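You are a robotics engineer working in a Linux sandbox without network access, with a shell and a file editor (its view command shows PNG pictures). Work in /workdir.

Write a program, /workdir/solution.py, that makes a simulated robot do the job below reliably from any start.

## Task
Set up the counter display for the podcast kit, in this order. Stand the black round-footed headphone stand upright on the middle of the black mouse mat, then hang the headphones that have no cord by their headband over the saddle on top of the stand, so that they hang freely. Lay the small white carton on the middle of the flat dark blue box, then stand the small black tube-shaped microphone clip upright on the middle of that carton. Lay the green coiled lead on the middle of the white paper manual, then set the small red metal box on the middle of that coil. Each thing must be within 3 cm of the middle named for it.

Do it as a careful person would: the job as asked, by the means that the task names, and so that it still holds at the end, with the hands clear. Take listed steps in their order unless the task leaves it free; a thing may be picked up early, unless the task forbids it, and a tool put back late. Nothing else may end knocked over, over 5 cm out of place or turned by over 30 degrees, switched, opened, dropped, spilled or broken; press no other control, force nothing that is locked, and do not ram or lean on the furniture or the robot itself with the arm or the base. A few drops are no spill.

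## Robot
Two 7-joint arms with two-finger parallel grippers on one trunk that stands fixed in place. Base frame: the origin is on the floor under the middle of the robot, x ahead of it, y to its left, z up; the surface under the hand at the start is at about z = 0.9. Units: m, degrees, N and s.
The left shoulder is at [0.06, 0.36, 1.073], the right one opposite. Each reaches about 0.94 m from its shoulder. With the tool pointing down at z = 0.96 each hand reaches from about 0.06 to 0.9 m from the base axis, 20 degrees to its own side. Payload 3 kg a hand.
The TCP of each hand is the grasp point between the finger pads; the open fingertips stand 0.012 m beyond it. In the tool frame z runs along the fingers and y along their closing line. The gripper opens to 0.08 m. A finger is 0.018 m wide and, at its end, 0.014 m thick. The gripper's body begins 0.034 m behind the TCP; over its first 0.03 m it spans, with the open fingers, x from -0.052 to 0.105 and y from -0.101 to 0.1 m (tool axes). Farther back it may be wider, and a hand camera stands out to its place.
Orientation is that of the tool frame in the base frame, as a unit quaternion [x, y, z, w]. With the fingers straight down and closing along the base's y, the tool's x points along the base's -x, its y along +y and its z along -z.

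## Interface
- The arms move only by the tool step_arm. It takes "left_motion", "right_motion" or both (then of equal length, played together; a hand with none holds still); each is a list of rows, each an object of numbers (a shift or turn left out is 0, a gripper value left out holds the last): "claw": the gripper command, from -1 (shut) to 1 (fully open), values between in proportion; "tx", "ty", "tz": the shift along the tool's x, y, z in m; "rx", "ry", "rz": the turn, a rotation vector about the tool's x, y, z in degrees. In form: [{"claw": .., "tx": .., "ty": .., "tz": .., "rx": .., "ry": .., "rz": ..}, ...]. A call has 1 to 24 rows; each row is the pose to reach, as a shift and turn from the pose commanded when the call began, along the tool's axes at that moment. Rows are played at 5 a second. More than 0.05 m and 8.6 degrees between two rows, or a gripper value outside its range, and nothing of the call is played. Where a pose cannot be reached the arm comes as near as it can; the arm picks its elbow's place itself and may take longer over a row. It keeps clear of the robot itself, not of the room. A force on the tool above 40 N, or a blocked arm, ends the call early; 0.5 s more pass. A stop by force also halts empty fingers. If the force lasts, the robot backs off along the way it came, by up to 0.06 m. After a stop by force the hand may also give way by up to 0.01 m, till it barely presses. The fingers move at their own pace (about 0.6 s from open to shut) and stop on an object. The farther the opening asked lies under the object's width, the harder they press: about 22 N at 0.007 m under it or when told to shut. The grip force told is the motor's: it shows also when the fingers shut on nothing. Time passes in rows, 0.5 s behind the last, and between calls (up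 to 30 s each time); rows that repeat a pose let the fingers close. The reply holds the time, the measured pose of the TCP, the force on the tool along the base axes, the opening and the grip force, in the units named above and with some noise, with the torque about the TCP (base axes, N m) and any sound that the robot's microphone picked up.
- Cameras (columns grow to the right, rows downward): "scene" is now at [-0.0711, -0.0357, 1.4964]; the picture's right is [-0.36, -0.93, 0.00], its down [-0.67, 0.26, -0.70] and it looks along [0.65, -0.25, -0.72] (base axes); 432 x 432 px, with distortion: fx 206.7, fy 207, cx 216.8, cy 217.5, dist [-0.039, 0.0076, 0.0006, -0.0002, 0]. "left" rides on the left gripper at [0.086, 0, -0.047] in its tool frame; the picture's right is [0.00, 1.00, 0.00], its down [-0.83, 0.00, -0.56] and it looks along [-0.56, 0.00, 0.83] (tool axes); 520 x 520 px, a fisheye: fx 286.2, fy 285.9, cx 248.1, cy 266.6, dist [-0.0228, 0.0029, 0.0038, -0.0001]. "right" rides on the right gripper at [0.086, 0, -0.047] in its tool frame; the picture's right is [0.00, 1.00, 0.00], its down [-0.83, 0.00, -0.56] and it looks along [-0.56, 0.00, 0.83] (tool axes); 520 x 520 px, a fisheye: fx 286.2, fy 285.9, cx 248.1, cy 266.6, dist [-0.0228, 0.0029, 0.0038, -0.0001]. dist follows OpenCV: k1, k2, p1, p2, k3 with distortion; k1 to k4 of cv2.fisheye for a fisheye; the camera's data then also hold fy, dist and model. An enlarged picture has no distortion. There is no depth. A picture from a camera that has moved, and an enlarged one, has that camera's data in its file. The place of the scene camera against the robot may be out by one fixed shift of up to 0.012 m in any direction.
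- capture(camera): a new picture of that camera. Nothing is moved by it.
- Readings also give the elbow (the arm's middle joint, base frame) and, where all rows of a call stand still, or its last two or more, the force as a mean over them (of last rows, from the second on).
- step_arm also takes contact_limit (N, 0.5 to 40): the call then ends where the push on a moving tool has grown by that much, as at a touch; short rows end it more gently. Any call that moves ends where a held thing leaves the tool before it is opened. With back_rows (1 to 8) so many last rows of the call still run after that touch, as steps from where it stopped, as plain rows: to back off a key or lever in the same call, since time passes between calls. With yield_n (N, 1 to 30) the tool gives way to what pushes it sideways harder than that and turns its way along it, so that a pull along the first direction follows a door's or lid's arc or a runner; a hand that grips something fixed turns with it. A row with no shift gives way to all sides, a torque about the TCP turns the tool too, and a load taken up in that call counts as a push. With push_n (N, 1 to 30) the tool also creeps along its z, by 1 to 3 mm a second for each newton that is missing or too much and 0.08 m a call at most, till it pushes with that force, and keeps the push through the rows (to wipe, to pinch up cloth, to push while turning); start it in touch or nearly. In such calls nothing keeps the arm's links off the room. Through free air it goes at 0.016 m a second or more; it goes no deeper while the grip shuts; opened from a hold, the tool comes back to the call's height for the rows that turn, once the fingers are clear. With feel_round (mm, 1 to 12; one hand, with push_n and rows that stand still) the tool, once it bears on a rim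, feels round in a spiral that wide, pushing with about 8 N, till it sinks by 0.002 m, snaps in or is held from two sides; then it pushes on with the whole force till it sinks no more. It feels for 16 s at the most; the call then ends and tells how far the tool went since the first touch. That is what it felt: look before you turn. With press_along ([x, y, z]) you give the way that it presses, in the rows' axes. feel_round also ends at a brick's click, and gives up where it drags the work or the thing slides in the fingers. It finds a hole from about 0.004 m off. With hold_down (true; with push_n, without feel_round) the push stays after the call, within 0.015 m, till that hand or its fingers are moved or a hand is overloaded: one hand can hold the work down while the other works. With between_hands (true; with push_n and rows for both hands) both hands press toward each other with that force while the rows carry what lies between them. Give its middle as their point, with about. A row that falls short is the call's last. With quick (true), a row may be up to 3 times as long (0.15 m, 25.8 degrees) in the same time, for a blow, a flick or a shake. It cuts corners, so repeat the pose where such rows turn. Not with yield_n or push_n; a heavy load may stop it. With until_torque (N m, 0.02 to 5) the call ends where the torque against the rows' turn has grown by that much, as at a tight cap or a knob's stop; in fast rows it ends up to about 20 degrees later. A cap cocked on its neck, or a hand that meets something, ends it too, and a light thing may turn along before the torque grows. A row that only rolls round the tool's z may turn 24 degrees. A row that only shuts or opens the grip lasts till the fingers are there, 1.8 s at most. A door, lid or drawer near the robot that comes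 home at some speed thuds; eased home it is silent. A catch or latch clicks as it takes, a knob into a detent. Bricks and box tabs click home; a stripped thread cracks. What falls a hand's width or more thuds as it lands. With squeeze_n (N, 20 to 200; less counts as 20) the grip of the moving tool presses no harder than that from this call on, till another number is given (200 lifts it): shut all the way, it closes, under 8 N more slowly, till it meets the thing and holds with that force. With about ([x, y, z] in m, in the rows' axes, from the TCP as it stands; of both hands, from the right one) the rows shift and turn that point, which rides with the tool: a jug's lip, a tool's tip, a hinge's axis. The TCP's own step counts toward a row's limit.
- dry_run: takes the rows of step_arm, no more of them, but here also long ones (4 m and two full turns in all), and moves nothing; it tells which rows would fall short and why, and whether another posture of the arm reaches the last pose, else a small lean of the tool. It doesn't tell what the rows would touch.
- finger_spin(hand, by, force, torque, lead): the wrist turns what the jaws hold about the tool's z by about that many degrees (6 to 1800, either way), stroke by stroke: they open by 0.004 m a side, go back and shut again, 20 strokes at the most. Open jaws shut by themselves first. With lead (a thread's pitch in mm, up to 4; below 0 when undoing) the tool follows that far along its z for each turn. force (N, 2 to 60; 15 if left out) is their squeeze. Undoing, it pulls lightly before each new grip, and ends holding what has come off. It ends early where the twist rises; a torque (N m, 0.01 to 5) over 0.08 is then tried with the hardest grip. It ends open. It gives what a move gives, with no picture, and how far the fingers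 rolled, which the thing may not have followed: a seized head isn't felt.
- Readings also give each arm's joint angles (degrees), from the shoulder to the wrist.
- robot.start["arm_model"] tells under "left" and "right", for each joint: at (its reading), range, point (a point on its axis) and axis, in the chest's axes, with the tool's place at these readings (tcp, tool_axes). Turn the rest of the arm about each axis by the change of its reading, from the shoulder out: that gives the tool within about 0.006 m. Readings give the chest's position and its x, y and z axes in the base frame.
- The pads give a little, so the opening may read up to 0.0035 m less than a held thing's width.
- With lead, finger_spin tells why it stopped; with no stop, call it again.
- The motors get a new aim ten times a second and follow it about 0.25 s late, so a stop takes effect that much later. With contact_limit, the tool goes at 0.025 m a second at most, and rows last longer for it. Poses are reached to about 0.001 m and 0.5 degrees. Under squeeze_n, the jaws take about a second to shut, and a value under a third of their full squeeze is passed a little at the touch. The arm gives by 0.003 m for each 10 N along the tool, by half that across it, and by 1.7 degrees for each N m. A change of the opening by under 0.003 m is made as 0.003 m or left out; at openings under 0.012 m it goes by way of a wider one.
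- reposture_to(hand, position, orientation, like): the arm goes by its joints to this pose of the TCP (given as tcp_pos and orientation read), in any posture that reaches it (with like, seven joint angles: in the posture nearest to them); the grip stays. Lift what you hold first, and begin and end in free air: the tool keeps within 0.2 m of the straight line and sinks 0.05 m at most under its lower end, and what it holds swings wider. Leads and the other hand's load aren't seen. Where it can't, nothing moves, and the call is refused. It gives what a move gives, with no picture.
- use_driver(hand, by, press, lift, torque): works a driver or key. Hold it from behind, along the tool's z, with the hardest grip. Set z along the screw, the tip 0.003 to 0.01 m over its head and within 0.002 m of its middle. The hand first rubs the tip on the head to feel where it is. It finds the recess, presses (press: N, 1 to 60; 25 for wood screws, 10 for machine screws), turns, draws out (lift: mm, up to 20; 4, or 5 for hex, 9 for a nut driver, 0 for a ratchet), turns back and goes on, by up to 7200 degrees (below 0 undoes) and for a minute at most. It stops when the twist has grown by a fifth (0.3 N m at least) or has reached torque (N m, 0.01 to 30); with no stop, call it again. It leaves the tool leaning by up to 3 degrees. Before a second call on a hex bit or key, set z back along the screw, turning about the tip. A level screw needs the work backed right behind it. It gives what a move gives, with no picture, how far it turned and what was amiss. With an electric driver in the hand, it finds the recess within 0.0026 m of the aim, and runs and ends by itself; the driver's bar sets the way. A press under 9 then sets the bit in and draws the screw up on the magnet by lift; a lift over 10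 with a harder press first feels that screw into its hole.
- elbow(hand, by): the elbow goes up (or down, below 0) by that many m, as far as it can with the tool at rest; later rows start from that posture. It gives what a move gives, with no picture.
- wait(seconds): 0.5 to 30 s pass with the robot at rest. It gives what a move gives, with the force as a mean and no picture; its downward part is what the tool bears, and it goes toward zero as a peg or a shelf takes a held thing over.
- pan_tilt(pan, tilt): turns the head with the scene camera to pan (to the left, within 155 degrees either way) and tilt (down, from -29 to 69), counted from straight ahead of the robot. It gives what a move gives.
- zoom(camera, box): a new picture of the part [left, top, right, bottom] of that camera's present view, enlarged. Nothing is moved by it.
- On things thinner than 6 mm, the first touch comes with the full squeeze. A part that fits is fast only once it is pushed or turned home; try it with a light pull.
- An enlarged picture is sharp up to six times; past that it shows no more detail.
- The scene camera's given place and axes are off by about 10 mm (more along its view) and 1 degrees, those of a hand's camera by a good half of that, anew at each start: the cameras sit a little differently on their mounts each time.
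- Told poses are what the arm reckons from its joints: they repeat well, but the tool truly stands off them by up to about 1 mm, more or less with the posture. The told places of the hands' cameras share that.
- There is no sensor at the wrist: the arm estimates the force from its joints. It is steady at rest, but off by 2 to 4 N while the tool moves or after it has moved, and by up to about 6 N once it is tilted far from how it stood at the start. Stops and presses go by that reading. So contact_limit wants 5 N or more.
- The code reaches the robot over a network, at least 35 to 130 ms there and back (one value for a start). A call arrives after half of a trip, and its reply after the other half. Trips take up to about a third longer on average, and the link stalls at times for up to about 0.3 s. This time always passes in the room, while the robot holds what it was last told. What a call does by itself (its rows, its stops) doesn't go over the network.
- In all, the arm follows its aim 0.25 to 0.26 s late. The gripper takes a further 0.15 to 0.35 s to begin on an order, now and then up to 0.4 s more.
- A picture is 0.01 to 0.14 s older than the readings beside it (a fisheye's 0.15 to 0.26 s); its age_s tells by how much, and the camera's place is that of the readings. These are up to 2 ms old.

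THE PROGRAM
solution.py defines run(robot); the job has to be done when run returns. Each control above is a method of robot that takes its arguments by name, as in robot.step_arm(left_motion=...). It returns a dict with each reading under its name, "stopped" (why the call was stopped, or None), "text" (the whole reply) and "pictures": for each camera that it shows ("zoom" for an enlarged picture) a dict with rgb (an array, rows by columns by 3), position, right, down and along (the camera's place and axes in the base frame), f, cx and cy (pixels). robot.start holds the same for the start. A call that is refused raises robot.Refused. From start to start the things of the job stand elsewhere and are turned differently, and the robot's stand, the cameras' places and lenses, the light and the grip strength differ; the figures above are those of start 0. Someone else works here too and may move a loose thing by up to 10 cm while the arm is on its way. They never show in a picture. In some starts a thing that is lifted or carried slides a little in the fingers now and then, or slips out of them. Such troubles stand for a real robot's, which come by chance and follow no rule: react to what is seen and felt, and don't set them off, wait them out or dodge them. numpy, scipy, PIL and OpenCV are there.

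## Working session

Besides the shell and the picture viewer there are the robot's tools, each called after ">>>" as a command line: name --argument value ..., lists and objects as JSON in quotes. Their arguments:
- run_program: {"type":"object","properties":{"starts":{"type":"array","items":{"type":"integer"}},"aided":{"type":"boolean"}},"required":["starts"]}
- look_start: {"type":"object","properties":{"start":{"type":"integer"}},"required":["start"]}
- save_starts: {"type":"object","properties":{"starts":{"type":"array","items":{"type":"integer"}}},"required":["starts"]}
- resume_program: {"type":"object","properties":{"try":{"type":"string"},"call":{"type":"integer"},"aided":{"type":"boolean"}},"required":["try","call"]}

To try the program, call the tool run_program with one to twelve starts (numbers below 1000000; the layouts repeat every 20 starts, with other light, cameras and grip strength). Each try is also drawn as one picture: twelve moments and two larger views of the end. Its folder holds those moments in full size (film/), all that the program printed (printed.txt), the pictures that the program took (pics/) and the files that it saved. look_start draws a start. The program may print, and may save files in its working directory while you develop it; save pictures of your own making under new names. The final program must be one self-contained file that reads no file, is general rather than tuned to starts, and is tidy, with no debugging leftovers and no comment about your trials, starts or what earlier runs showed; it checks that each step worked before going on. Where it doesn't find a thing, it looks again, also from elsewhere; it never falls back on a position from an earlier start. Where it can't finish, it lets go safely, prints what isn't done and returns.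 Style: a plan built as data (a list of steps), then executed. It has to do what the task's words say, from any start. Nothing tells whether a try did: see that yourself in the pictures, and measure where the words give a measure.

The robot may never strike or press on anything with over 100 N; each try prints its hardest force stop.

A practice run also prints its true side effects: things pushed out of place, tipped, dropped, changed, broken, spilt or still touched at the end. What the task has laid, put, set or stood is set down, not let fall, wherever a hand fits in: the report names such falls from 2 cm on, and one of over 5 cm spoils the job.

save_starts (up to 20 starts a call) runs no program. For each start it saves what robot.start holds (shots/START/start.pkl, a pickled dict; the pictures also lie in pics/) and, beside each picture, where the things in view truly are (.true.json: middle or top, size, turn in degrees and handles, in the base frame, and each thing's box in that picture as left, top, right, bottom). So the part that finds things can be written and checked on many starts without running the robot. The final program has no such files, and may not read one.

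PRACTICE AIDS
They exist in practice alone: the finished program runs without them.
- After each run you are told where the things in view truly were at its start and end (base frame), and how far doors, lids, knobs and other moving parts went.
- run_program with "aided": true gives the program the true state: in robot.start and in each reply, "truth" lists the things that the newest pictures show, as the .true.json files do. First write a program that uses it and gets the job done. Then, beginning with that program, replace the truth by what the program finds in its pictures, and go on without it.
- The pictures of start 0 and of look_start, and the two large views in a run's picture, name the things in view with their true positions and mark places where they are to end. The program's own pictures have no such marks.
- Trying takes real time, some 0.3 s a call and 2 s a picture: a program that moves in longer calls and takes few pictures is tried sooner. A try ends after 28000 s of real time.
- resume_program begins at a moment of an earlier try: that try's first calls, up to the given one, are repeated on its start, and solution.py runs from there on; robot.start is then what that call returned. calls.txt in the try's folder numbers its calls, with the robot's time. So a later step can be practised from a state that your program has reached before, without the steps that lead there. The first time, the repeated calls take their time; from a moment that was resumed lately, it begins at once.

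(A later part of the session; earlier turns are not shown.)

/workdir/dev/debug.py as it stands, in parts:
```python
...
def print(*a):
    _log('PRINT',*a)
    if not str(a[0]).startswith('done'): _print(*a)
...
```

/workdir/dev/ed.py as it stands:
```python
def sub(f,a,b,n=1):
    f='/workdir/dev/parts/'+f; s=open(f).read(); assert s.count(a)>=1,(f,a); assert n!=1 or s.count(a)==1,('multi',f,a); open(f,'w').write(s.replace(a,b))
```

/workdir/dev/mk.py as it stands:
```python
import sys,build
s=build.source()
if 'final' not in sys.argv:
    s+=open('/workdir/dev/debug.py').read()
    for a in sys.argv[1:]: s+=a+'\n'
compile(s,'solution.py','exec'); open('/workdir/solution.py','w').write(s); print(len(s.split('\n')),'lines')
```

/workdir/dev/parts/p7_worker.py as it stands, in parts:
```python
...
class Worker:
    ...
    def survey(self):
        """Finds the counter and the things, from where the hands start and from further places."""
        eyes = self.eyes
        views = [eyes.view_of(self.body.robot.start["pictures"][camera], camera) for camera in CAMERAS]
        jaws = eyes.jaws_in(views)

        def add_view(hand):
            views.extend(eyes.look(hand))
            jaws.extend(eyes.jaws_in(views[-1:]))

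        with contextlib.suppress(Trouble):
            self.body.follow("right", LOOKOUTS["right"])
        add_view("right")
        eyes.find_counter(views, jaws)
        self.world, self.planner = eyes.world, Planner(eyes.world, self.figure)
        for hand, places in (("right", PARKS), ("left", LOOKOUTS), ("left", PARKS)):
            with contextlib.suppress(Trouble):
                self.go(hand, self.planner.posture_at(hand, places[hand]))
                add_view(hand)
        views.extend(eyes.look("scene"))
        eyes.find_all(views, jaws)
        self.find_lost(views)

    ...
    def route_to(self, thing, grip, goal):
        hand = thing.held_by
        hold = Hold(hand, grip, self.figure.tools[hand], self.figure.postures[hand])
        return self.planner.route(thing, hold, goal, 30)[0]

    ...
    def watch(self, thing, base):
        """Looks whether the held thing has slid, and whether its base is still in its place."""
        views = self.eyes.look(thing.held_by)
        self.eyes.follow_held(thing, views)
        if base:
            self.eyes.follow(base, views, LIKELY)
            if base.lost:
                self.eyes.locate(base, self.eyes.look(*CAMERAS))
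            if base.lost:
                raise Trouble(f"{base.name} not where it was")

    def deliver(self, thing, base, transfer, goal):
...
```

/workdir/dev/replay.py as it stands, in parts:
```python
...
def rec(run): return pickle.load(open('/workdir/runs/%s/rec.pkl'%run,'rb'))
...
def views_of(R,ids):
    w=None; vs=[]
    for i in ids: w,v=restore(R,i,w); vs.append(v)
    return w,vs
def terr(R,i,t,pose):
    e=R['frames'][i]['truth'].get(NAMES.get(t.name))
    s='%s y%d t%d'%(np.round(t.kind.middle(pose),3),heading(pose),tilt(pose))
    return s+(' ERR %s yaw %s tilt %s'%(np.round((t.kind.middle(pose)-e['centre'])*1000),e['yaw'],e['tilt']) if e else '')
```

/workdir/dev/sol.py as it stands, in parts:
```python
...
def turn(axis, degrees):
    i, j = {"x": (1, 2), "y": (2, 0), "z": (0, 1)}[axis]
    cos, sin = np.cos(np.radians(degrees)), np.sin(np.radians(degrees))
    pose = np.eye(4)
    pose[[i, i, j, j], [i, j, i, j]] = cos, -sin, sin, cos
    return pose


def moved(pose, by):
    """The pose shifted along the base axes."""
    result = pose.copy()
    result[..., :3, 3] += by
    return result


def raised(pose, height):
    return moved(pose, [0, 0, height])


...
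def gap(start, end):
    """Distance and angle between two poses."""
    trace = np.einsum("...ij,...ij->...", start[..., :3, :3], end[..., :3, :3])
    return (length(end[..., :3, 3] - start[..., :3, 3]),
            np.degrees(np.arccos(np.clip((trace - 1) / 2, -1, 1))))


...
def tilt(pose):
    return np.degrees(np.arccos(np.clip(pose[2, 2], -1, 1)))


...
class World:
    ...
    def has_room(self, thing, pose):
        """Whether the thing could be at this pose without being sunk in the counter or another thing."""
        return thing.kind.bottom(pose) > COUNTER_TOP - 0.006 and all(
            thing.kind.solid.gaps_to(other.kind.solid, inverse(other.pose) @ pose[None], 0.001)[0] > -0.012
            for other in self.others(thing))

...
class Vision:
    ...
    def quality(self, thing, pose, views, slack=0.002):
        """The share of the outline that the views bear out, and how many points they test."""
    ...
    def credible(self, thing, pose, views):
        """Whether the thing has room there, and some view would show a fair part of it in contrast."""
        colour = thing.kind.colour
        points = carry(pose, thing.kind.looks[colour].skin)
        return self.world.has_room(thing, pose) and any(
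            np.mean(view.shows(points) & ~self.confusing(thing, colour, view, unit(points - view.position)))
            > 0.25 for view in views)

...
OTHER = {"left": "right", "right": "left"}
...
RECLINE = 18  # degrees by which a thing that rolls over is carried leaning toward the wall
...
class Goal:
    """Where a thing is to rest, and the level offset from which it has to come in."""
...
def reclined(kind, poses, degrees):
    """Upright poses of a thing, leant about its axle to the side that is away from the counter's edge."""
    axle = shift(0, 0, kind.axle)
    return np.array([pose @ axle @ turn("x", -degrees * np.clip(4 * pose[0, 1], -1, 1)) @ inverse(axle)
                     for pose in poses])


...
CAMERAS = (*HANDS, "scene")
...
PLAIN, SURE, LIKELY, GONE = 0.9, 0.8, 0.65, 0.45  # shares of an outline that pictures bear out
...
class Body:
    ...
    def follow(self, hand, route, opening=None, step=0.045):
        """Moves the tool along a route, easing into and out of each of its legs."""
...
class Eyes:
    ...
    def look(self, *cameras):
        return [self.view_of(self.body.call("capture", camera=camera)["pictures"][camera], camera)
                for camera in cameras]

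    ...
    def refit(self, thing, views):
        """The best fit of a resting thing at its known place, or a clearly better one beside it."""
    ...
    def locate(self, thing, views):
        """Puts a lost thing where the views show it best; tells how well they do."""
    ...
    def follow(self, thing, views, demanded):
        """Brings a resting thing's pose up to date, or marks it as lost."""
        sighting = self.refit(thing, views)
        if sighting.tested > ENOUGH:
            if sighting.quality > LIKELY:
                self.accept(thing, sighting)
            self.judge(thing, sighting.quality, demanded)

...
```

View /workdir/view/a.png

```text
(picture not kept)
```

```bash
cd /workdir/dev; cat parts/p6_body.py
```

```text
# ------------------------------------------------------------------------------------------------
# Moving and looking
# ------------------------------------------------------------------------------------------------

CAMERAS = (*HANDS, "scene")
MOST_ROWS = 24
TOUCH = 6  # N
PLAIN, SURE, LIKELY, GONE = 0.9, 0.8, 0.65, 0.45  # shares of an outline that pictures bear out
ENOUGH = 25  # points of an outline that tell whether the thing is there
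STRAY = (0.25, 2.0)  # how far from its last place a thing is looked for, first and then
LOOKOUTS = {
    "left": [shift(0.38, y, 1.42) @ turn("z", 35) @ POINTING_DOWN for y in (0.15, 0.08, 0.0)],
    "right": [shift(0.36, -0.58, 1.4) @ turn("z", -35) @ POINTING_DOWN],
}


class Trouble(Exception):
    """Something has not gone as planned."""


class Body:
    """The robot's controls, in terms of poses."""

    def __init__(self, robot):
        self.robot, self.figure = robot, Figure(robot.start)

    def call(self, control, **arguments):
        try:
            reply = getattr(self.robot, control)(**arguments)
        except self.robot.Refused as refusal:
            raise Trouble(f"{control} was refused: {refusal}") from refusal
        self.figure.read(reply)
        return reply

    def play(self, hand, poses, opening=None, **options):
        """Plays the poses as rows; tells why they were stopped, if they were."""
        claw = {} if opening is None else {"claw": 2 * opening / FULL_OPENING - 1}
        for first in range(0, len(poses), MOST_ROWS):
            local = inverse(self.figure.tools[hand]) @ np.array(poses[first:first + MOST_ROWS])
            numbers = np.c_[local[:, :3, 3], np.degrees(rotation_vector(local[:, :3, :3]))].tolist()
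            rows = [dict(zip(("tx", "ty", "tz", "rx", "ry", "rz"), row), **claw) for row in numbers]
            stopped = self.call("step_arm", **{hand + "_motion": rows}, **options)["stopped"]
            if stopped:
                return stopped
        return None

    def follow(self, hand, route, opening=None, step=0.045):
        """Moves the tool along a route, easing into and out of each of its legs."""
        poses = []
        for start, end in zip([self.figure.tools[hand]] + list(route), route):
            distance, angle = gap(start, end)
            count = int(np.ceil(1.5 * max(distance / step, angle / 8) - 0.02))
            poses += [between(start, end, 3 * share ** 2 - 2 * share ** 3)
                      for share in np.linspace(0, 1, count + 1)[1:]]
        stopped = self.play(hand, poses + [route[-1]], opening)
        distance, angle = gap(self.figure.tools[hand], route[-1])
        if stopped or distance > 0.008 or angle > 4:
            raise Trouble(stopped or "the arm fell short of its aim")

    def feel(self, hand, end, step):
        """Moves the tool straight to a pose until it touches something; tells whether it did."""
        stopped = self.play(hand, sampled([self.figure.tools[hand], end], step, 2), contact_limit=TOUCH)
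        return bool(stopped)

    def set_jaws(self, hand, opening):
        claw = 2 * opening / FULL_OPENING - 1
        self.call("step_arm", **{hand + "_motion": [{"claw": claw}] * 2})

    def reposture(self, hand, posture):
        tool = self.figure.arms[hand].pose(posture)
        reply = self.call("reposture_to", hand=hand, position=tool[:3, 3].tolist(),
                          orientation=Rotation.from_matrix(tool[:3, :3]).as_quat().tolist(),
                          like=np.degrees(posture).tolist())
        if reply["stopped"]:
            raise Trouble(reply["stopped"])


class Eyes:
    """Takes pictures, and keeps what is known of the things in step with them."""

    def __init__(self, body):
        self.body, self.figure = body, body.figure
        self.mounts = {camera: np.zeros(6) for camera in CAMERAS}
        self.world = self.vision = None

    def view_of(self, picture, camera):
        view = View(picture, camera, self.mounts[camera])
        view.hide(self.figure.covers(view))
        return view

    def look(self, *cameras):
        return [self.view_of(self.body.call("capture", camera=camera)["pictures"][camera], camera)
                for camera in cameras]

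    def jaws_in(self, views):
        """The open pads of the hands whose views these are, each with a view that shows them."""
        return [(Thing("pads", OPEN_PADS, self.figure.tools[view.camera]),
                 View(view.picture, view.camera, view.mount)) for view in views if view.camera in HANDS]

    def find_counter(self, views, jaws):
        """Places the room by the counter's front edge and its right end."""
        Vision(World(0, 0)).calibrate(views, jaws)
        hands = [view for view in views if view.camera in HANDS]
        front, _ = strongest_step(hands, 0, np.arange(0.05, 0.45, 0.002), np.arange(-0.8, 0.6, 0.01))
        right, _ = strongest_step([view for view in views if view.camera == "right"], 1,
                                  np.arange(-1.45, -0.7, 0.003), front + np.arange(0.03, 0.35, 0.005))
        self.world = World(front, right)
        self.vision = Vision(self.world)

    @staticmethod
    def accept(thing, sighting):
        thing.pose, thing.seat, thing.lost = sighting.pose, sighting.seat, False

    def find_all(self, views, jaws):
        """Finds the things that stand on the counter, the plainest first, and the cameras' offsets."""
        counter = [(COUNTER_TOP, self.world.bounds(0.02))]
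        for demanded in (SURE, LIKELY):
            for thing in self.world.things.values():
                if thing.lost:
                    sighting = self.vision.search(thing, views, counter, slack=0.004)
                    if sighting.quality > demanded:
                        self.accept(thing, sighting)
            self.vision.calibrate(views, jaws)
        for thing in self.world.others(None):
            sighting = self.vision.sighting(thing, thing.seated(), views, 0.002)
            self.accept(thing, self.vision.best_twin(thing, sighting, views, 0.002))
        self.vision.calibrate(views, jaws)
        for thing in self.world.others(None):
            if tilt(thing.pose) > 1:
                thing.seat = thing.pose

    def refit(self, thing, views):
        """The best fit of a resting thing at its known place, or a clearly better one beside it."""
        seat, best, bar = thing.seated(), UNSEEN, -1
        for reaches, handicap in ((REACHES[3:], 0), ((), 0.03), (REACHES, 0.02)):
            sighting = self.vision.sighting(thing, seat, views, 0.003, leeway(0.3), reaches)
            leap = ramp(gap(sighting.pose, seat)[0], 0.004, 0.01) if len(views) == 1 else 0
            score = sighting.quality - handicap - 0.1 * leap
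            if score > bar:
                best, bar = sighting, score
            if bar > PLAIN:
                break
        return best

    def seek(self, thing, views, reach):
        """The best sighting of the thing within reach of its last place, resting in any way."""
        bounds = self.world.bounds()
        if thing.pose is not None:
            around = thing.middle()[:2, None] + [-reach, reach]
            bounds = np.clip(around, bounds[:, :1], bounds[:, 1:])
        sighting = self.vision.search(thing, views, self.world.floors(thing, bounds), thing.kind.rests)
        if sighting.quality > GONE:
            sighting = self.vision.best_twin(thing, sighting, views, 0.003)
            if tilt(sighting.pose) > 45:
                sighting = self.vision.loose_fit(thing, sighting.pose, views, REACHES[2:] + REACHES[3:])
        if 0.3 < sighting.quality < 0.95:
            sighting = self.vision.askew(thing, sighting, views)
        return sighting

    def locate(self, thing, views):
        """Puts a lost thing where the views show it best; tells how well they do."""
        best = UNSEEN
        if thing.pose is not None and not thing.fell and self.vision.credible(thing, thing.pose, views):
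            best = self.refit(thing, views)
        bar = max(best.quality + 0.1, LIKELY)
        for reach in STRAY:
            elsewhere = self.seek(thing, views, reach)
            if elsewhere.quality > max(bar, best.quality):
                best = elsewhere
            if best.quality > SURE:
                break
        if best.quality > LIKELY:
            if thing.pose is not None and gap(best.pose, thing.pose)[0] > 0.01:
                thing.alarms = 0
            self.accept(thing, best)
        return best.quality

    @staticmethod
    def judge(thing, quality, demanded):
        """Marks a thing as lost if it shows too poorly; each false alarm makes that less strict."""
        if quality < demanded - 0.12 * thing.alarms:
            thing.lost, thing.alarms = True, thing.alarms + 1

    def follow(self, thing, views, demanded):
        """Brings a resting thing's pose up to date, or marks it as lost."""
        sighting = self.refit(thing, views)
        if sighting.tested > ENOUGH:
            if sighting.quality > LIKELY:
                self.accept(thing, sighting)
            self.judge(thing, sighting.quality, demanded)

    def check_others(self, thing, views):
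        """Raises Trouble if one of the other things, being well in view, has left its place."""
        for other in self.world.others(thing):
            quality, tested = self.vision.quality(other, other.pose, views, 0.006)
            if tested > max(ENOUGH, other.kind.solid.radius / 0.0015):
                self.judge(other, quality, GONE)
                if other.lost:
                    raise Trouble(f"{other.name} not where it was")

    def check_top(self, thing, view):
        """Raises Trouble if a box that has fallen shows by its print that it lies another way up."""
        if thing.kind.printed and (tilt(thing.pose) > 80 or thing.fell and tilt(thing.pose) < 10):
            sighting = self.vision.by_print(thing, view)
            if sighting:
                self.accept(thing, sighting)
                raise Trouble(f"{thing.name} lying another way up")

    def follow_held(self, thing, views):
        """Brings the pose of a thing in the hand up to date, where it has slid down in the fingers."""
        axes = self.figure.tools[thing.held_by][:3, :3]
        pose = self.vision.refine(thing, thing.pose, views, np.array([0.005, 0.001, 0.005, 2, 8, 2]), axes)
        before, after = (self.vision.quality(thing, place, views)[0] for place in (thing.pose, pose))
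        if after > max(before + 0.2, LIKELY) and thing.kind.middle(pose)[2] < thing.middle()[2] + 0.003:
            thing.pose = pose
```

```bash
cd /workdir/dev; cat replay.py; sed -n '/^class Vision/,$p' parts/p3_vision.py
```

```text
from common import *
S=build.module('p8')
from sol import *
class FakeRobot:
    class Refused(Exception): pass
    def __init__(s,start): s.start=start
def rec(run): return pickle.load(open('/workdir/runs/%s/rec.pkl'%run,'rb'))
def restore(R,i,w=None):
    f=R['frames'][i]
    w=w or Worker(FakeRobot(R['start'])); F=w.figure
    F.tools.update(f['tools']); F.postures.update(f['postures']); F.widths.update(f['widths'])
    for c,m in f['mounts'].items(): w.eyes.mounts[c][:]=m
    if f['corner']:
        if w.world is None:
            w.world=w.eyes.world=World(*f['corner']); w.eyes.vision=Vision(w.world); w.planner=Planner(w.world,F)
        for n,(p,s,h,l) in f['things'].items():
            t=w.world.things[n]; t.pose,t.seat,t.held_by,t.lost=p,s,h,l
    return w,w.eyes.view_of(f['picture'],f['camera'])
def views_of(R,ids):
    w=None; vs=[]
    for i in ids: w,v=restore(R,i,w); vs.append(v)
    return w,vs
def terr(R,i,t,pose):
    e=R['frames'][i]['truth'].get(NAMES.get(t.name))
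    s='%s y%d t%d'%(np.round(t.kind.middle(pose),3),heading(pose),tilt(pose))
    return s+(' ERR %s yaw %s tilt %s'%(np.round((t.kind.middle(pose)-e['centre'])*1000),e['yaw'],e['tilt']) if e else '')
class Vision:
    """Finds things in views, given what is known of the other things and of the counter."""

    def __init__(self, world):
        self.world = world

    def confusing(self, thing, colour, view, rays):
        """Which rays end on something else that has this colour."""
        result = np.zeros(len(rays), bool)
        for other in self.world.others(thing):
            if other.kind.colour in (colour, *MISTAKEN_FOR.get(colour, ())):
                result |= np.isfinite(other.kind.solid.depth(other.pose, view.position, rays))
        if colour in ("dark", "slate", "white", "blue"):
            result |= ~self.world.ends_on_counter(view.position, rays)
        return result

    def outlines(self, thing, pose, views):
        """The parts of the thing's outline that the views should show."""
        for view, (colour, look) in itertools.product(views, thing.kind.looks.items()):
            sight = look.points - (view.position - pose[:3, 3]) @ pose[:3, :3]
            rim = np.flatnonzero((sight * look.first).sum(1) * (sight * look.second).sum(1) < 0)
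            if len(rim):
                rim = rim[view.shows(carry(pose, look.points[rim]))]
            if len(rim) < 3:
                continue
            points = carry(pose, look.points[rim])
            normal = unit(np.cross(sight[rim], look.tangents[rim]))
            normal *= np.sign((normal * (look.first + look.second)[rim]).sum(1))[:, None]
            normal = normal @ pose[:3, :3].T
            distance = length(points - view.position)
            margin = 0.0015 + 2 * distance / view.focal[0]
            rays = unit(points + normal * margin[:, None] - view.position)
            keep = np.isinf(look.depth(pose, view.position, rays))
            covers = [(other.kind.solid, other.pose) for other in self.world.others(thing)]
            if len(look.parts) < len(thing.kind.solid.parts):
                covers.append((thing.kind.solid, pose))
            for solid, place in covers:
                keep &= solid.depth(place, view.position, rays) > distance - 0.004
            if keep.sum() < 3:
                continue
            points, normal, rays = (points - normal * thing.kind.bevel)[keep], normal[keep], rays[keep]
            pixels = view.project(points)
            along = unit(view.project(points + 1e-4 * np.cross(normal, rays)) - pixels)
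            outward = along[:, ::-1] * [1, -1]
            outward *= np.sign((outward * (view.project(points + 1e-4 * normal) - pixels)).sum(1))[:, None]
            yield Outline(view, colour, points, outward, ~self.confusing(thing, colour, view, rays))

    @staticmethod
    def match(outline, reach):
        """For each point: pixels to the best edge within reach, its strength, pixels a metre."""
        view = outline.view
        scale = view.focal[0] / length(outline.points - view.position)
        limit = np.minimum(reach * scale + 2, 45)[:, None]
        shares = np.linspace(-1, 1, 31)
        steps, wing = limit * shares, np.maximum(limit / 12, 1.5 + 0.0005 * scale[:, None])
        pixels = view.project(outline.points)[:, None]

        def change(image):
            inner, outer = (sample_at(image, pixels + offsets[..., None] * outline.outward[:, None])
                            for offsets in (steps - wing, steps + wing))
            return inner - outer

        drop = change(view.maps[outline.colour])
        best = np.argmax(drop * (1 - 0.45 * np.abs(shares)), 1)[:, None]
        around = np.abs(steps - np.take_along_axis(steps, best, 1)) < 2 * wing
        contrast = length(change(view.image)) * around
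        weights = np.maximum(contrast - 0.6 * contrast.max(1, keepdims=True), 0) + 1e-9
        return (steps * weights).sum(1) / weights.sum(1), np.take_along_axis(drop, best, 1)[:, 0], scale

    def equations(self, thing, pose, outline, reach):
        """Weighted linear equations for the step of the thing's pose and of the camera's mount."""
        view = outline.view
        offset, strength, scale = self.match(outline, reach)
        points, pixels = outline.points, view.project(outline.points)
        slope = np.stack([((view.project(points + 1e-5 * axis) - pixels) * outline.outward).sum(1)
                          for axis in np.eye(3)], 1) / 1e-5
        noise = 1 + 0.001 * scale
        robust = 1 + (offset / (0.7 + 0.35 * reach * scale)) ** 2
        weight = (ramp(strength, 0.15, 0.7) * np.where(outline.contrasted, 1, 0.3)
                  / noise / np.sqrt(robust) / thing.kind.roughness)[:, None]
        of_thing = np.c_[slope, np.cross(points - thing.kind.middle(pose), slope)]
        of_camera = -np.c_[slope @ view.axes.T, np.cross(points - view.position, slope) @ view.axes.T]
        return of_thing * weight, of_camera * weight, offset * weight[:, 0]

    @staticmethod
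    def prior(thing, pose, start, spread, axes):
        """Equations that hold a pose near its start, by the spread along and about these axes."""
        drift = np.r_[thing.kind.middle(pose) - thing.kind.middle(start),
                      rotation_vector(pose[:3, :3] @ start[:3, :3].T)]
        rows = np.kron(np.eye(2), axes.T) / np.r_[spread[:3], np.radians(spread[3:])][:, None]
        return rows, -rows @ drift

    @staticmethod
    def stepped(thing, pose, step):
        middle = thing.kind.middle(pose)
        swing = np.eye(4)
        swing[:3, :3] = rotation_matrix(step[3:])
        return shift(*(middle + step[:3])) @ swing @ shift(*-middle) @ pose

    def refine(self, thing, start, views, spread=None, axes=np.eye(3), reaches=REACHES):
        """The pose near start whose outline fits the views best."""
        pose, spread = start, thing.kind.spread if spread is None else spread
        for reach in reaches:
            blocks = [self.equations(thing, pose, outline, reach)[::2]
                      for outline in self.outlines(thing, pose, views)]
            blocks.append(self.prior(thing, pose, start, spread, axes))
            rows, values = np.vstack([b[0] for b in blocks]), np.hstack([b[1] for b in blocks])
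            pose = self.stepped(thing, pose, np.linalg.solve(rows.T @ rows, rows.T @ values))
        return pose

    def calibrate(self, views, jaws):
        """Fits the things' poses and the cameras' offsets together, to the views of the counter
        and to the jaws, which are pairs of a hand's open pads and a view of them."""
        things = self.world.others(None)
        starts = [thing.seated() for thing in things]
        every_view = views + [view for _, view in jaws]
        mounts = {view.camera: view.mount for view in every_view}
        slots = {key: slice(6 * i, 6 * i + 6)
                 for i, key in enumerate([thing.name for thing in things] + list(mounts))}
        for reach in (0.012, 0.01, 0.007, 0.005, 0.003, 0.003, 0.002):
            normal, right = np.zeros((6 * len(slots),) * 2), np.zeros(6 * len(slots))

            def add(values, blocks):
                for key, rows in blocks.items():
                    right[slots[key]] += rows.T @ values
                    for other, other_rows in blocks.items():
                        normal[slots[key], slots[other]] += rows.T @ other_rows

            for thing, start in zip(things, starts):
                rows, values = self.prior(thing, thing.pose, start, thing.kind.spread, np.eye(3))
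                add(values, {thing.name: rows})
                for outline in self.outlines(thing, thing.pose, views):
                    of_thing, of_camera, values = self.equations(thing, thing.pose, outline, reach)
                    add(values, {thing.name: of_thing, outline.view.camera: of_camera})
            for pads, view in jaws:
                for outline in self.outlines(pads, pads.pose, [view]):
                    _, of_camera, values = self.equations(pads, pads.pose, outline, reach * 0.6)
                    add(values, {view.camera: of_camera})
            for camera, mount in mounts.items():
                rows = np.diag(1 / MOUNT_SPREAD[camera])
                add(-rows @ mount, {camera: rows})
            step = np.linalg.solve(normal, right)
            for thing in things:
                thing.pose = self.stepped(thing, thing.pose, step[slots[thing.name]])
            for camera, mount in mounts.items():
                mount += step[slots[camera]]
            for view in every_view:
                view.update()

    def quality(self, thing, pose, views, slack=0.002):
        """The share of the outline that the views bear out, and how many points they test."""
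        good = tested = 0.0
        for outline in self.outlines(thing, pose, views):
            view = outline.view
            _, strength, scale = self.match(outline, slack * thing.kind.roughness)
            inside = view.project(outline.points) - outline.outward * (1.5 + 0.002 * scale)[:, None]
            filled = sample_at(view.maps[outline.colour], inside[None])[0] > 0.25
            edged = strength > 0.25
            good += (edged & outline.contrasted).sum() + 0.25 * (~outline.contrasted & filled).sum()
            tested += outline.contrasted.sum() + (~outline.contrasted * np.where(filled, 0.3, 1)).sum()
        return good / (tested + 5), tested

    def credible(self, thing, pose, views):
        """Whether the thing has room there, and some view would show a fair part of it in contrast."""
        colour = thing.kind.colour
        points = carry(pose, thing.kind.looks[colour].skin)
        return self.world.has_room(thing, pose) and any(
            np.mean(view.shows(points) & ~self.confusing(thing, colour, view, unit(points - view.position)))
            > 0.25 for view in views)

    def evidence(self, thing, view):
        """An image that is 1 where the thing may be, -1 where it is not, 0 where nothing is told."""
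        rays = view.rays
        told = ~self.confusing(thing, thing.kind.colour, view, rays)
        for other in self.world.others(thing):
            if other.held_by:
                told &= np.isinf(other.kind.solid.depth(other.pose, view.position, rays))
        told = cv2.erode(told.reshape(view.clear.shape).astype(np.float32), np.ones((2, 2)))
        told = cv2.resize(told * view.clear, tuple(view.size))
        return (2 * view.maps[thing.kind.colour] - 1) * told

    @staticmethod
    def candidates(kind, evidence, rest, level, bounds, count):
        """The likeliest poses of a thing that rests this way on this level, within the bounds."""
        cell, reach = kind.search_cell, kind.search_reach
        xs, ys = (np.arange(low - reach * cell, high + reach * cell, cell) for low, high in bounds)
        grid = np.stack(np.meshgrid(xs, ys, [level], indexing="ij"), -1)[:, :, 0]
        yaws = kind.yaws(rest, 12)
        scores = np.zeros((len(yaws),) + grid.shape[:2], np.float32)
        for height, template in kind.slices(rest):
            layers = [sample_at(image, view.project(grid + [0, 0, height])) for view, image in evidence]
            layer = sum(layers) / np.maximum(sum(np.abs(layer) > 0.01 for layer in layers), 1)
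            for score, yaw in zip(scores, yaws):
                spin = cv2.getRotationMatrix2D((reach, reach), float(yaw), 1)
                score += cv2.filter2D(np.float32(layer), -1, cv2.warpAffine(template, spin, template.shape))
        scores, grid = scores[:, reach:-reach, reach:-reach], grid[reach:-reach, reach:-reach]
        result, near = [], int(0.025 / cell)
        while len(result) < count and scores.size and scores.max() > 0.1:
            k, i, j = np.unravel_index(scores.argmax(), scores.shape)
            result.append((scores[k, i, j], shift(*grid[i, j]) @ turn("z", yaws[k]) @ rest))
            scores[np.arange(k - 2, k + 3) % len(yaws),
                   max(0, i - near):i + near + 1, max(0, j - near):j + near + 1] = 0
        return result

    def sighting(self, thing, seat, views, slack, spread=None, reaches=REACHES):
        """The fit that begins at this seat."""
        pose = self.refine(thing, seat, views, spread, reaches=reaches)
        return Sighting(pose, seat, *self.quality(thing, pose, views, slack))

    def loose_fit(self, thing, start, views, reaches):
        """The fit that begins at this pose, with the thing free to tilt."""
        pose = self.refine(thing, start, views, leeway(10), reaches=reaches)
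        return Sighting(pose, pose, *self.quality(thing, pose, views))

    def askew(self, thing, sighting, views):
        """The sighting, or a clearly better one in which the thing leans on something."""
        best, bar = sighting, self.sighting(thing, sighting.pose, views, 0.002).quality + 0.04
        for lean in [np.eye(4)] + [turn(axis, degrees) for axis in "xy" for degrees in (-15, 15)]:
            middle = thing.kind.middle(sighting.pose)
            start = shift(*middle) @ lean @ shift(*-middle) @ sighting.pose
            start = raised(start, max(COUNTER_TOP - thing.kind.bottom(start), 0))
            leaning = self.loose_fit(thing, start, views, REACHES[:2] + REACHES)
            if leaning.quality > bar and self.credible(thing, leaning.pose, views):
                best, bar = leaning, leaning.quality
        return best

    def best_twin(self, thing, sighting, views, slack):
        """The best of a sighting and of those with the thing turned so that it looks much the same."""
        seat = replace(thing, pose=sighting.pose, seat=sighting.seat).seated()
        twins = [self.sighting(thing, seat @ turn("z", yaw), views, slack) for yaw in thing.kind.twins]
        return max([sighting] + twins, key=lambda twin: twin.quality)

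    def by_print(self, thing, view):
        """The sighting of a printed box in another attitude than its known one, if the print that
        a close view shows on its uppermost face calls for that."""
        kind, seat = thing.kind, thing.seated()
        upright = tilt(seat) < 45
        if upright:
            seat = seat @ kind.grounded(turn("y", 90))
        up = np.round(seat[2, :3])
        face = (up * kind.solid.half + np.cross(up, UP) * np.arange(-0.014, 0.015, 0.001)[:, None, None]
                + UP * np.arange(0.007, kind.height - 0.006, 0.001)[:, None])
        sighting = self.sighting(thing, seat, [view], 0.003)
        pixels = view.project(carry(sighting.pose, face))
        red, _, blue = np.moveaxis(sample_at(view.image, pixels), 2, 0)
        ink = (red < 0.6 * np.median(red)) & (view.cell_values(view.clear, pixels) > 0.5)
        if ink.mean() < 0.08:
            return None
        if np.cov(face[ink][:, 2], (blue - red)[ink])[0, 1] > 0:
            return sighting if upright else None
        middle = kind.middle(seat)
        return self.sighting(thing, shift(*middle) @ turn("z", 180) @ shift(*-middle) @ seat, [view], 0.003)

    def search(self, thing, views, floors, rests=(UPRIGHT,), slack=0.003):
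        """The sighting on one of the floors that the views bear out best."""
        evidence = [(view, self.evidence(thing, view)) for view in views]
        guesses = sorted((guess for rest in rests for level, bounds in floors for guess in
                          self.candidates(thing.kind, evidence, rest, level, bounds, 4)),
                         key=lambda guess: -guess[0])
        sightings = [self.sighting(thing, self.world.bedded(thing, guess), views, slack)
                     for score, guess in guesses[:4 + 2 * len(rests) * len(floors)]
                     if score > 0.6 * guesses[0][0]]
        return max((sighting for sighting in sightings if self.credible(thing, sighting.pose, views)),
                   key=lambda sighting: sighting.quality, default=UNSEEN)
```

```bash
cd /workdir/dev; cat > t_w.py <<'E'
from replay import *
R=rec('033_start1004')
w,vs=views_of(R,[21,22,23]); t=w.world.things['stand']; V=w.eyes.vision
print('room',w.world.has_room(t,t.pose),'cred',V.credible(t,t.pose,vs))
for v in vs: print(v.camera,V.quality(t,t.pose,[v],0.003))
s=w.eyes.refit(t,vs); print('all',s.quality,s.tested,terr(R,21,t,s.pose))
p0=t.pose
for d in (0.02,0.04,0.08):
    out=[]
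    for a in range(0,360,45):
        t.pose=moved(p0,d*turn('z',a)[:3,0]); s=w.eyes.refit(t,vs); s1=w.eyes.refit(t,vs[1:2]); out.append('%.2f/%.2f(%d)'%(s.quality,s1.quality,gap(s.pose,p0)[0]*1000))
    print(d,*out)
E
python t_w.py; grep -h "follow stand" ../runs/02[2-9]*/log.txt | awk '{for(i=1;i<=NF;i++) if($i=="q") print $(i+1), $(i+3)}' | sort -n | head -30 | tr '\n' ';'; grep -n -A3 "held headphones" ../runs/02[2-9]*/log.txt | grep "follow stand" | awk '{for(i=1;i<=NF;i++) if($i=="q") print $(i+1)"/"$(i+3)}' | sort -n | tr '\n' ' '
```

```text
room True cred False
left (np.float64(0.8570581257413998), np.float64(79.3))
right (np.float64(0.636094674556213), np.float64(45.699999999999996))
scene (np.float64(0.868883312421581), np.float64(74.69999999999999))
all 0.8455344070278186 199.89999999999998 [ 0.27  -0.012  1.014] y52 t0 ERR [-1.  2.  0.] yaw 51.0 tilt 0
0.02 0.83/0.60(12) 0.82/0.33(17) 0.83/0.28(2) 0.71/0.62(25) 0.72/0.68(19) 0.83/0.61(15) 0.86/0.60(12) 0.84/0.61(2)
0.04 0.56/0.73(39) 0.49/0.38(33) 0.40/0.28(42) 0.49/0.30(42) 0.51/0.61(38) 0.55/0.46(32) 0.72/0.51(37) 0.64/0.59(41)
0.08 0.49/0.61(77) 0.31/0.25(66) 0.31/0.28(64) 0.38/0.13(66) 0.51/0.63(85) 0.47/0.54(83) 0.71/0.59(54) 0.66/0.68(75)
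0.11 140;0.45 18;0.49 14;0.53 21;0.56 47;0.59 50;0.60 52;0.62 15;0.64 53;0.68 19;0.69 55;0.70 20;0.72 37;0.75 64;0.81 29;0.82 59;0.83 137;0.83 142;0.83 144;0.83 30;0.84 143;0.85 118;0.85 208;0.86 114;0.86 39;0.86 48;0.87 113;0.87 35;0.87 71;0.87 75;0.45/18 0.49/14 0.53/21 0.56/47 0.59/50 0.60/52 0.62/15 0.64/53 0.68/19 0.69/55 0.70/20 0.72/37 0.75/64 0.81/29 0.82/59 0.83/30 0.86/39 0.86/48 0.87/35 0.87/71 0.87/75 0.88/39 0.88/40 0.88/43 0.88/44 0.88/52 0.88/56 0.88/75 0.89/41 0.89/42 0.89/44 0.89/49 0.89/51 0.89/56 0.89/79 0.90/46 0.90/47 0.90/49 0.90/49 0.90/52 0.90/52 0.90/54 0.90/63 0.90/84 0.90/86 0.90/89 0.91/52 0.91/53 0.91/54 0.91/55 0.91/59 0.91/60 0.91/62 0.91/63 0.91/93 0.91/97 0.91/98 0.92/100 0.92/100 0.92/100 0.92/101 0.92/102 0.92/102 0.92/104 0.92/104 0.92/104 0.92/106 0.92/65 0.92/96 0.92/99 0.93/103 0.93/104 0.93/106 0.93/107 0.93/108 0.93/108 0.93/108 0.93/109 0.93/111 0.93/112 0.93/112 0.94/112 
```

```bash
cd /workdir/dev; grep -A3 "  held " ../runs/02[2-9]*/log.txt ../runs/033*/log.txt | grep "  follow " | awk '{q=0; for(i=1;i<=NF;i++) if($i=="q") q=$(i+1); if(q<0.8) print}' | sed 's#../runs/##; s#/log.txt##' | cut -c1-170; echo; grep -h "PRINT" ../runs/02[2-9]*/log.txt ../runs/033*/log.txt | grep -v "done:" | sed 's/.*PRINT //' | sort | uniq -c | sort -rn
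```

```text
022_start41-[ 82.2 #37]   follow stand LOST q 0.60 n 52 moved 0 mm 0 at [0.368 0.03  1.014] y31 t0 ERR 0 1 0 a-1 (tilt 0)
022_start41-[ 87.2 #42]   follow stand  q 0.45 n 18 moved 0 mm 0 at [0.367 0.029 1.014] y30 t0 ERR -1 0 0 a-1 (tilt 0)
022_start44-[123.9 #66]   follow blue box  q 0.55 n 6 moved 0 mm 0 at [ 0.578 -0.121  0.925] y102 t0 ERR 0 0 0 a0 (tilt 0)
022_start44-[183.5 #103]   follow manual  q 0.76 n 42 moved 4 mm 0 at [ 0.268 -0.546  0.904] y57 t0 ERR -3 0 -5 a0 (tilt 0)
024_start50-[ 84.0 #38]   follow stand LOST q 0.59 n 50 moved 0 mm 0 at [ 0.42  -0.04   1.013] y36 t0 ERR 1 0 -1 a-1 (tilt 0)
024_start50-[ 89.3 #43]   follow stand  q 0.62 n 15 moved 0 mm 0 at [ 0.419 -0.039  1.013] y37 t0 ERR 0 1 -1 a0 (tilt 0)
024_start50-[119.0 #62]   follow blue box  q 0.76 n 46 moved 2 mm 0 at [ 0.708 -0.143  0.925] y81 t0 ERR 0 -1 0 a0 (tilt 0)
024_start51-[145.1 #76]   follow blue box LOST q 0.00 n 28 moved 0 mm 0 at [ 0.779 -0.124  0.924] y49 t0 ERR 0 2 -1 a-1 (tilt 0)
024_start55-[ 79.8 #37]   follow stand  q 0.75 n 64 moved 1 mm 0 at [0.419 0.056 1.014] y22 t0 ERR -2 -1 0 a1 (tilt 0)
024_start55-[ 82.7 #39]   follow stand  q 0.72 n 37 moved 0 mm 1 at [0.419 0.056 1.014] y22 t0 ERR -2 -1 0 a0 (tilt 0)
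024_start56-[148.4 #70]   follow blue box  q 0.00 n 0 moved 0 mm 0 at [ 0.764 -0.247  0.925] y2 t0 ERR -1 1 0 a0 (tilt 0)
024_start58-[ 83.5 #39]   follow stand  q 0.68 n 19 moved 0 mm 0 at [ 0.416 -0.143  1.014] y1 t0 ERR 2 4 0 a3 (tilt 0)
024_start58-[136.9 #72]   follow blue box  q 0.00 n 0 moved 0 mm 0 at [ 0.658 -0.226  0.924] y166 t0 ERR 2 -2 -1 a0 (tilt 0)
026_start61-[177.4 #103]   follow manual  q 0.77 n 39 moved 2 mm 0 at [ 0.483 -0.585  0.909] y108 t2 ERR -1 0 2 a0 (tilt 2)
026_start63-[ 85.8 #38]   follow stand LOST q 0.64 n 53 moved 0 mm 0 at [0.414 0.004 1.014] y43 t0 ERR -1 -1 0 a-1 (tilt 0)
026_start63-[ 90.1 #43]   follow stand  q 0.70 n 20 moved 0 mm 0 at [0.413 0.005 1.014] y44 t0 ERR -2 0 0 a0 (tilt 0)
026_start65-[140.2 #73]   follow blue box  q 0.00 n 0 moved 0 mm 0 at [ 0.661 -0.347  0.925] y10 t0 ERR -1 1 0 a0 (tilt 0)
026_start67-[105.1 #57]   follow blue box LOST q 0.00 n 28 moved 0 mm 0 at [ 0.751 -0.332  0.925] y18 t0 ERR 4 -1 0 a1 (tilt 0)
027_start62-[290.7 #67]   follow blue box  q 0.67 n 34 moved 2 mm 0 at [ 0.643 -0.262  0.925] y52 t0 ERR 2 0 0 a1 (tilt 0)
028_start62-[237.9 #34]   follow blue box LOST q 0.42 n 92 moved 0 mm 0 at [ 0.642 -0.26   0.924] y52 t0 ERR 1 2 -1 a0 (tilt 0)
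029_start70-[ 81.4 #50]   follow stand LOST q 0.56 n 47 moved 0 mm 0 at [ 0.423 -0.04   1.014] y36 t0 ERR -1 1 0 a0 (tilt 0)
029_start70-[ 85.4 #55]   follow stand  q 0.49 n 14 moved 0 mm 0 at [ 0.424 -0.039  1.014] y37 t0 ERR 0 2 0 a1 (tilt 0)
029_start76-[ 76.1 #40]   follow stand  q 0.69 n 55 moved 2 mm 1 at [ 0.378 -0.143  1.014] y19 t0 ERR -1 2 0 a1 (tilt 0)
029_start76-[ 78.9 #42]   follow stand  q 0.53 n 21 moved 0 mm 0 at [ 0.378 -0.143  1.014] y19 t0 ERR -1 2 0 a1 (tilt 0)
033_start1004-[ 92.0 #46]   follow stand LOST q 0.62 n 46 moved 0 mm 0 at [ 0.269 -0.013  1.014] y50 t0 ERR -2 1 0 a0 (tilt 0)
033_start1004-[144.2 #68]   follow stand  q 0.72 n 25 moved 4 mm 1 at [ 0.269 -0.009  1.015] y52 t0 ERR -2 5 1 a1 (tilt 0)
033_start1004-[147.0 #70]   follow stand  q 0.74 n 22 moved 0 mm 0 at [ 0.269 -0.009  1.015] y52 t0 ERR -2 5 1 a1 (tilt 0)
033_start1004-[259.5 #142]   follow manual  q 0.78 n 45 moved 4 mm 1 at [ 0.268 -0.546  0.904] y57 t0 ERR -3 0 -5 a0 (tilt 0)
033_start81-[ 75.7 #37]   follow stand LOST q 0.59 n 53 moved 0 mm 0 at [0.371 0.032 1.012] y33 t0 ERR 0 2 -2 a0 (tilt 0)
033_start81-[ 80.2 #42]   follow stand  q 0.47 n 18 moved 0 mm 0 at [0.371 0.03  1.013] y32 t0 ERR 0 0 -1 a0 (tilt 0)
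033_start82-[110.0 #57]   follow blue box  q 0.00 n 0 moved 0 mm 0 at [ 0.64  -0.262  0.924] y52 t0 ERR -1 0 -1 a0 (tilt 0)

     10 lay the carton on the blue box: carton not where it was
      9 lay the coiled lead on the manual: coil slipped in the fingers
      6 set the red box on the coil: red box slipped in the fingers
      6 lay the carton on the blue box: no way to move the carton
      6 lay the carton on the blue box: carton slipped in the fingers
      4 stand the microphone clip on the carton: clip not where it was
      2 stand the headphone stand on the mouse mat: stand not where it was
      2 lay the carton on the blue box: the arm fell short of its aim
      2 lay the carton on the blue box: carton lying on its side
      1 stand the headphone stand on the mouse mat: stand slipped in the fingers
      1 lay the coiled lead on the manual: the fingers met something on their way to the coil
      1 lay the coiled lead on the manual: coil not where it was
      1 hang the headphones over the stand's saddle: stand not where it was
      1 NOT DONE: stand the microphone clip on the carton
      1 NOT DONE: lay the carton on the blue box
```

```bash
cd /workdir/dev; python - <<'E'
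from ed import sub
sub('p7_worker.py','''        if base:
            self.eyes.follow(base, views, LIKELY)
            if base.lost:
                self.eyes.locate(base, self.eyes.look(*CAMERAS))
''','''        if base:
            if self.eyes.refit(base, views).quality < SURE:
                views += self.eyes.look(OTHER[thing.held_by], "scene")
            self.eyes.follow(base, views, LIKELY)
            if base.lost:
                self.eyes.locate(base, views)
''')
sub('p7_worker.py','''        with contextlib.suppress(Trouble):
            route = self.route_to(thing, grip, Goal(raised(origin, 0.02)))
''','''        if thing.kind.axle and tilt(origin) < 10:
            origin = reclined(thing.kind, [origin], RECLINE)[0]
        with contextlib.suppress(Trouble):
            route = self.route_to(thing, grip, Goal(raised(origin, 0.02)))
''')
E
python mk.py
```

```text
2285 lines
```

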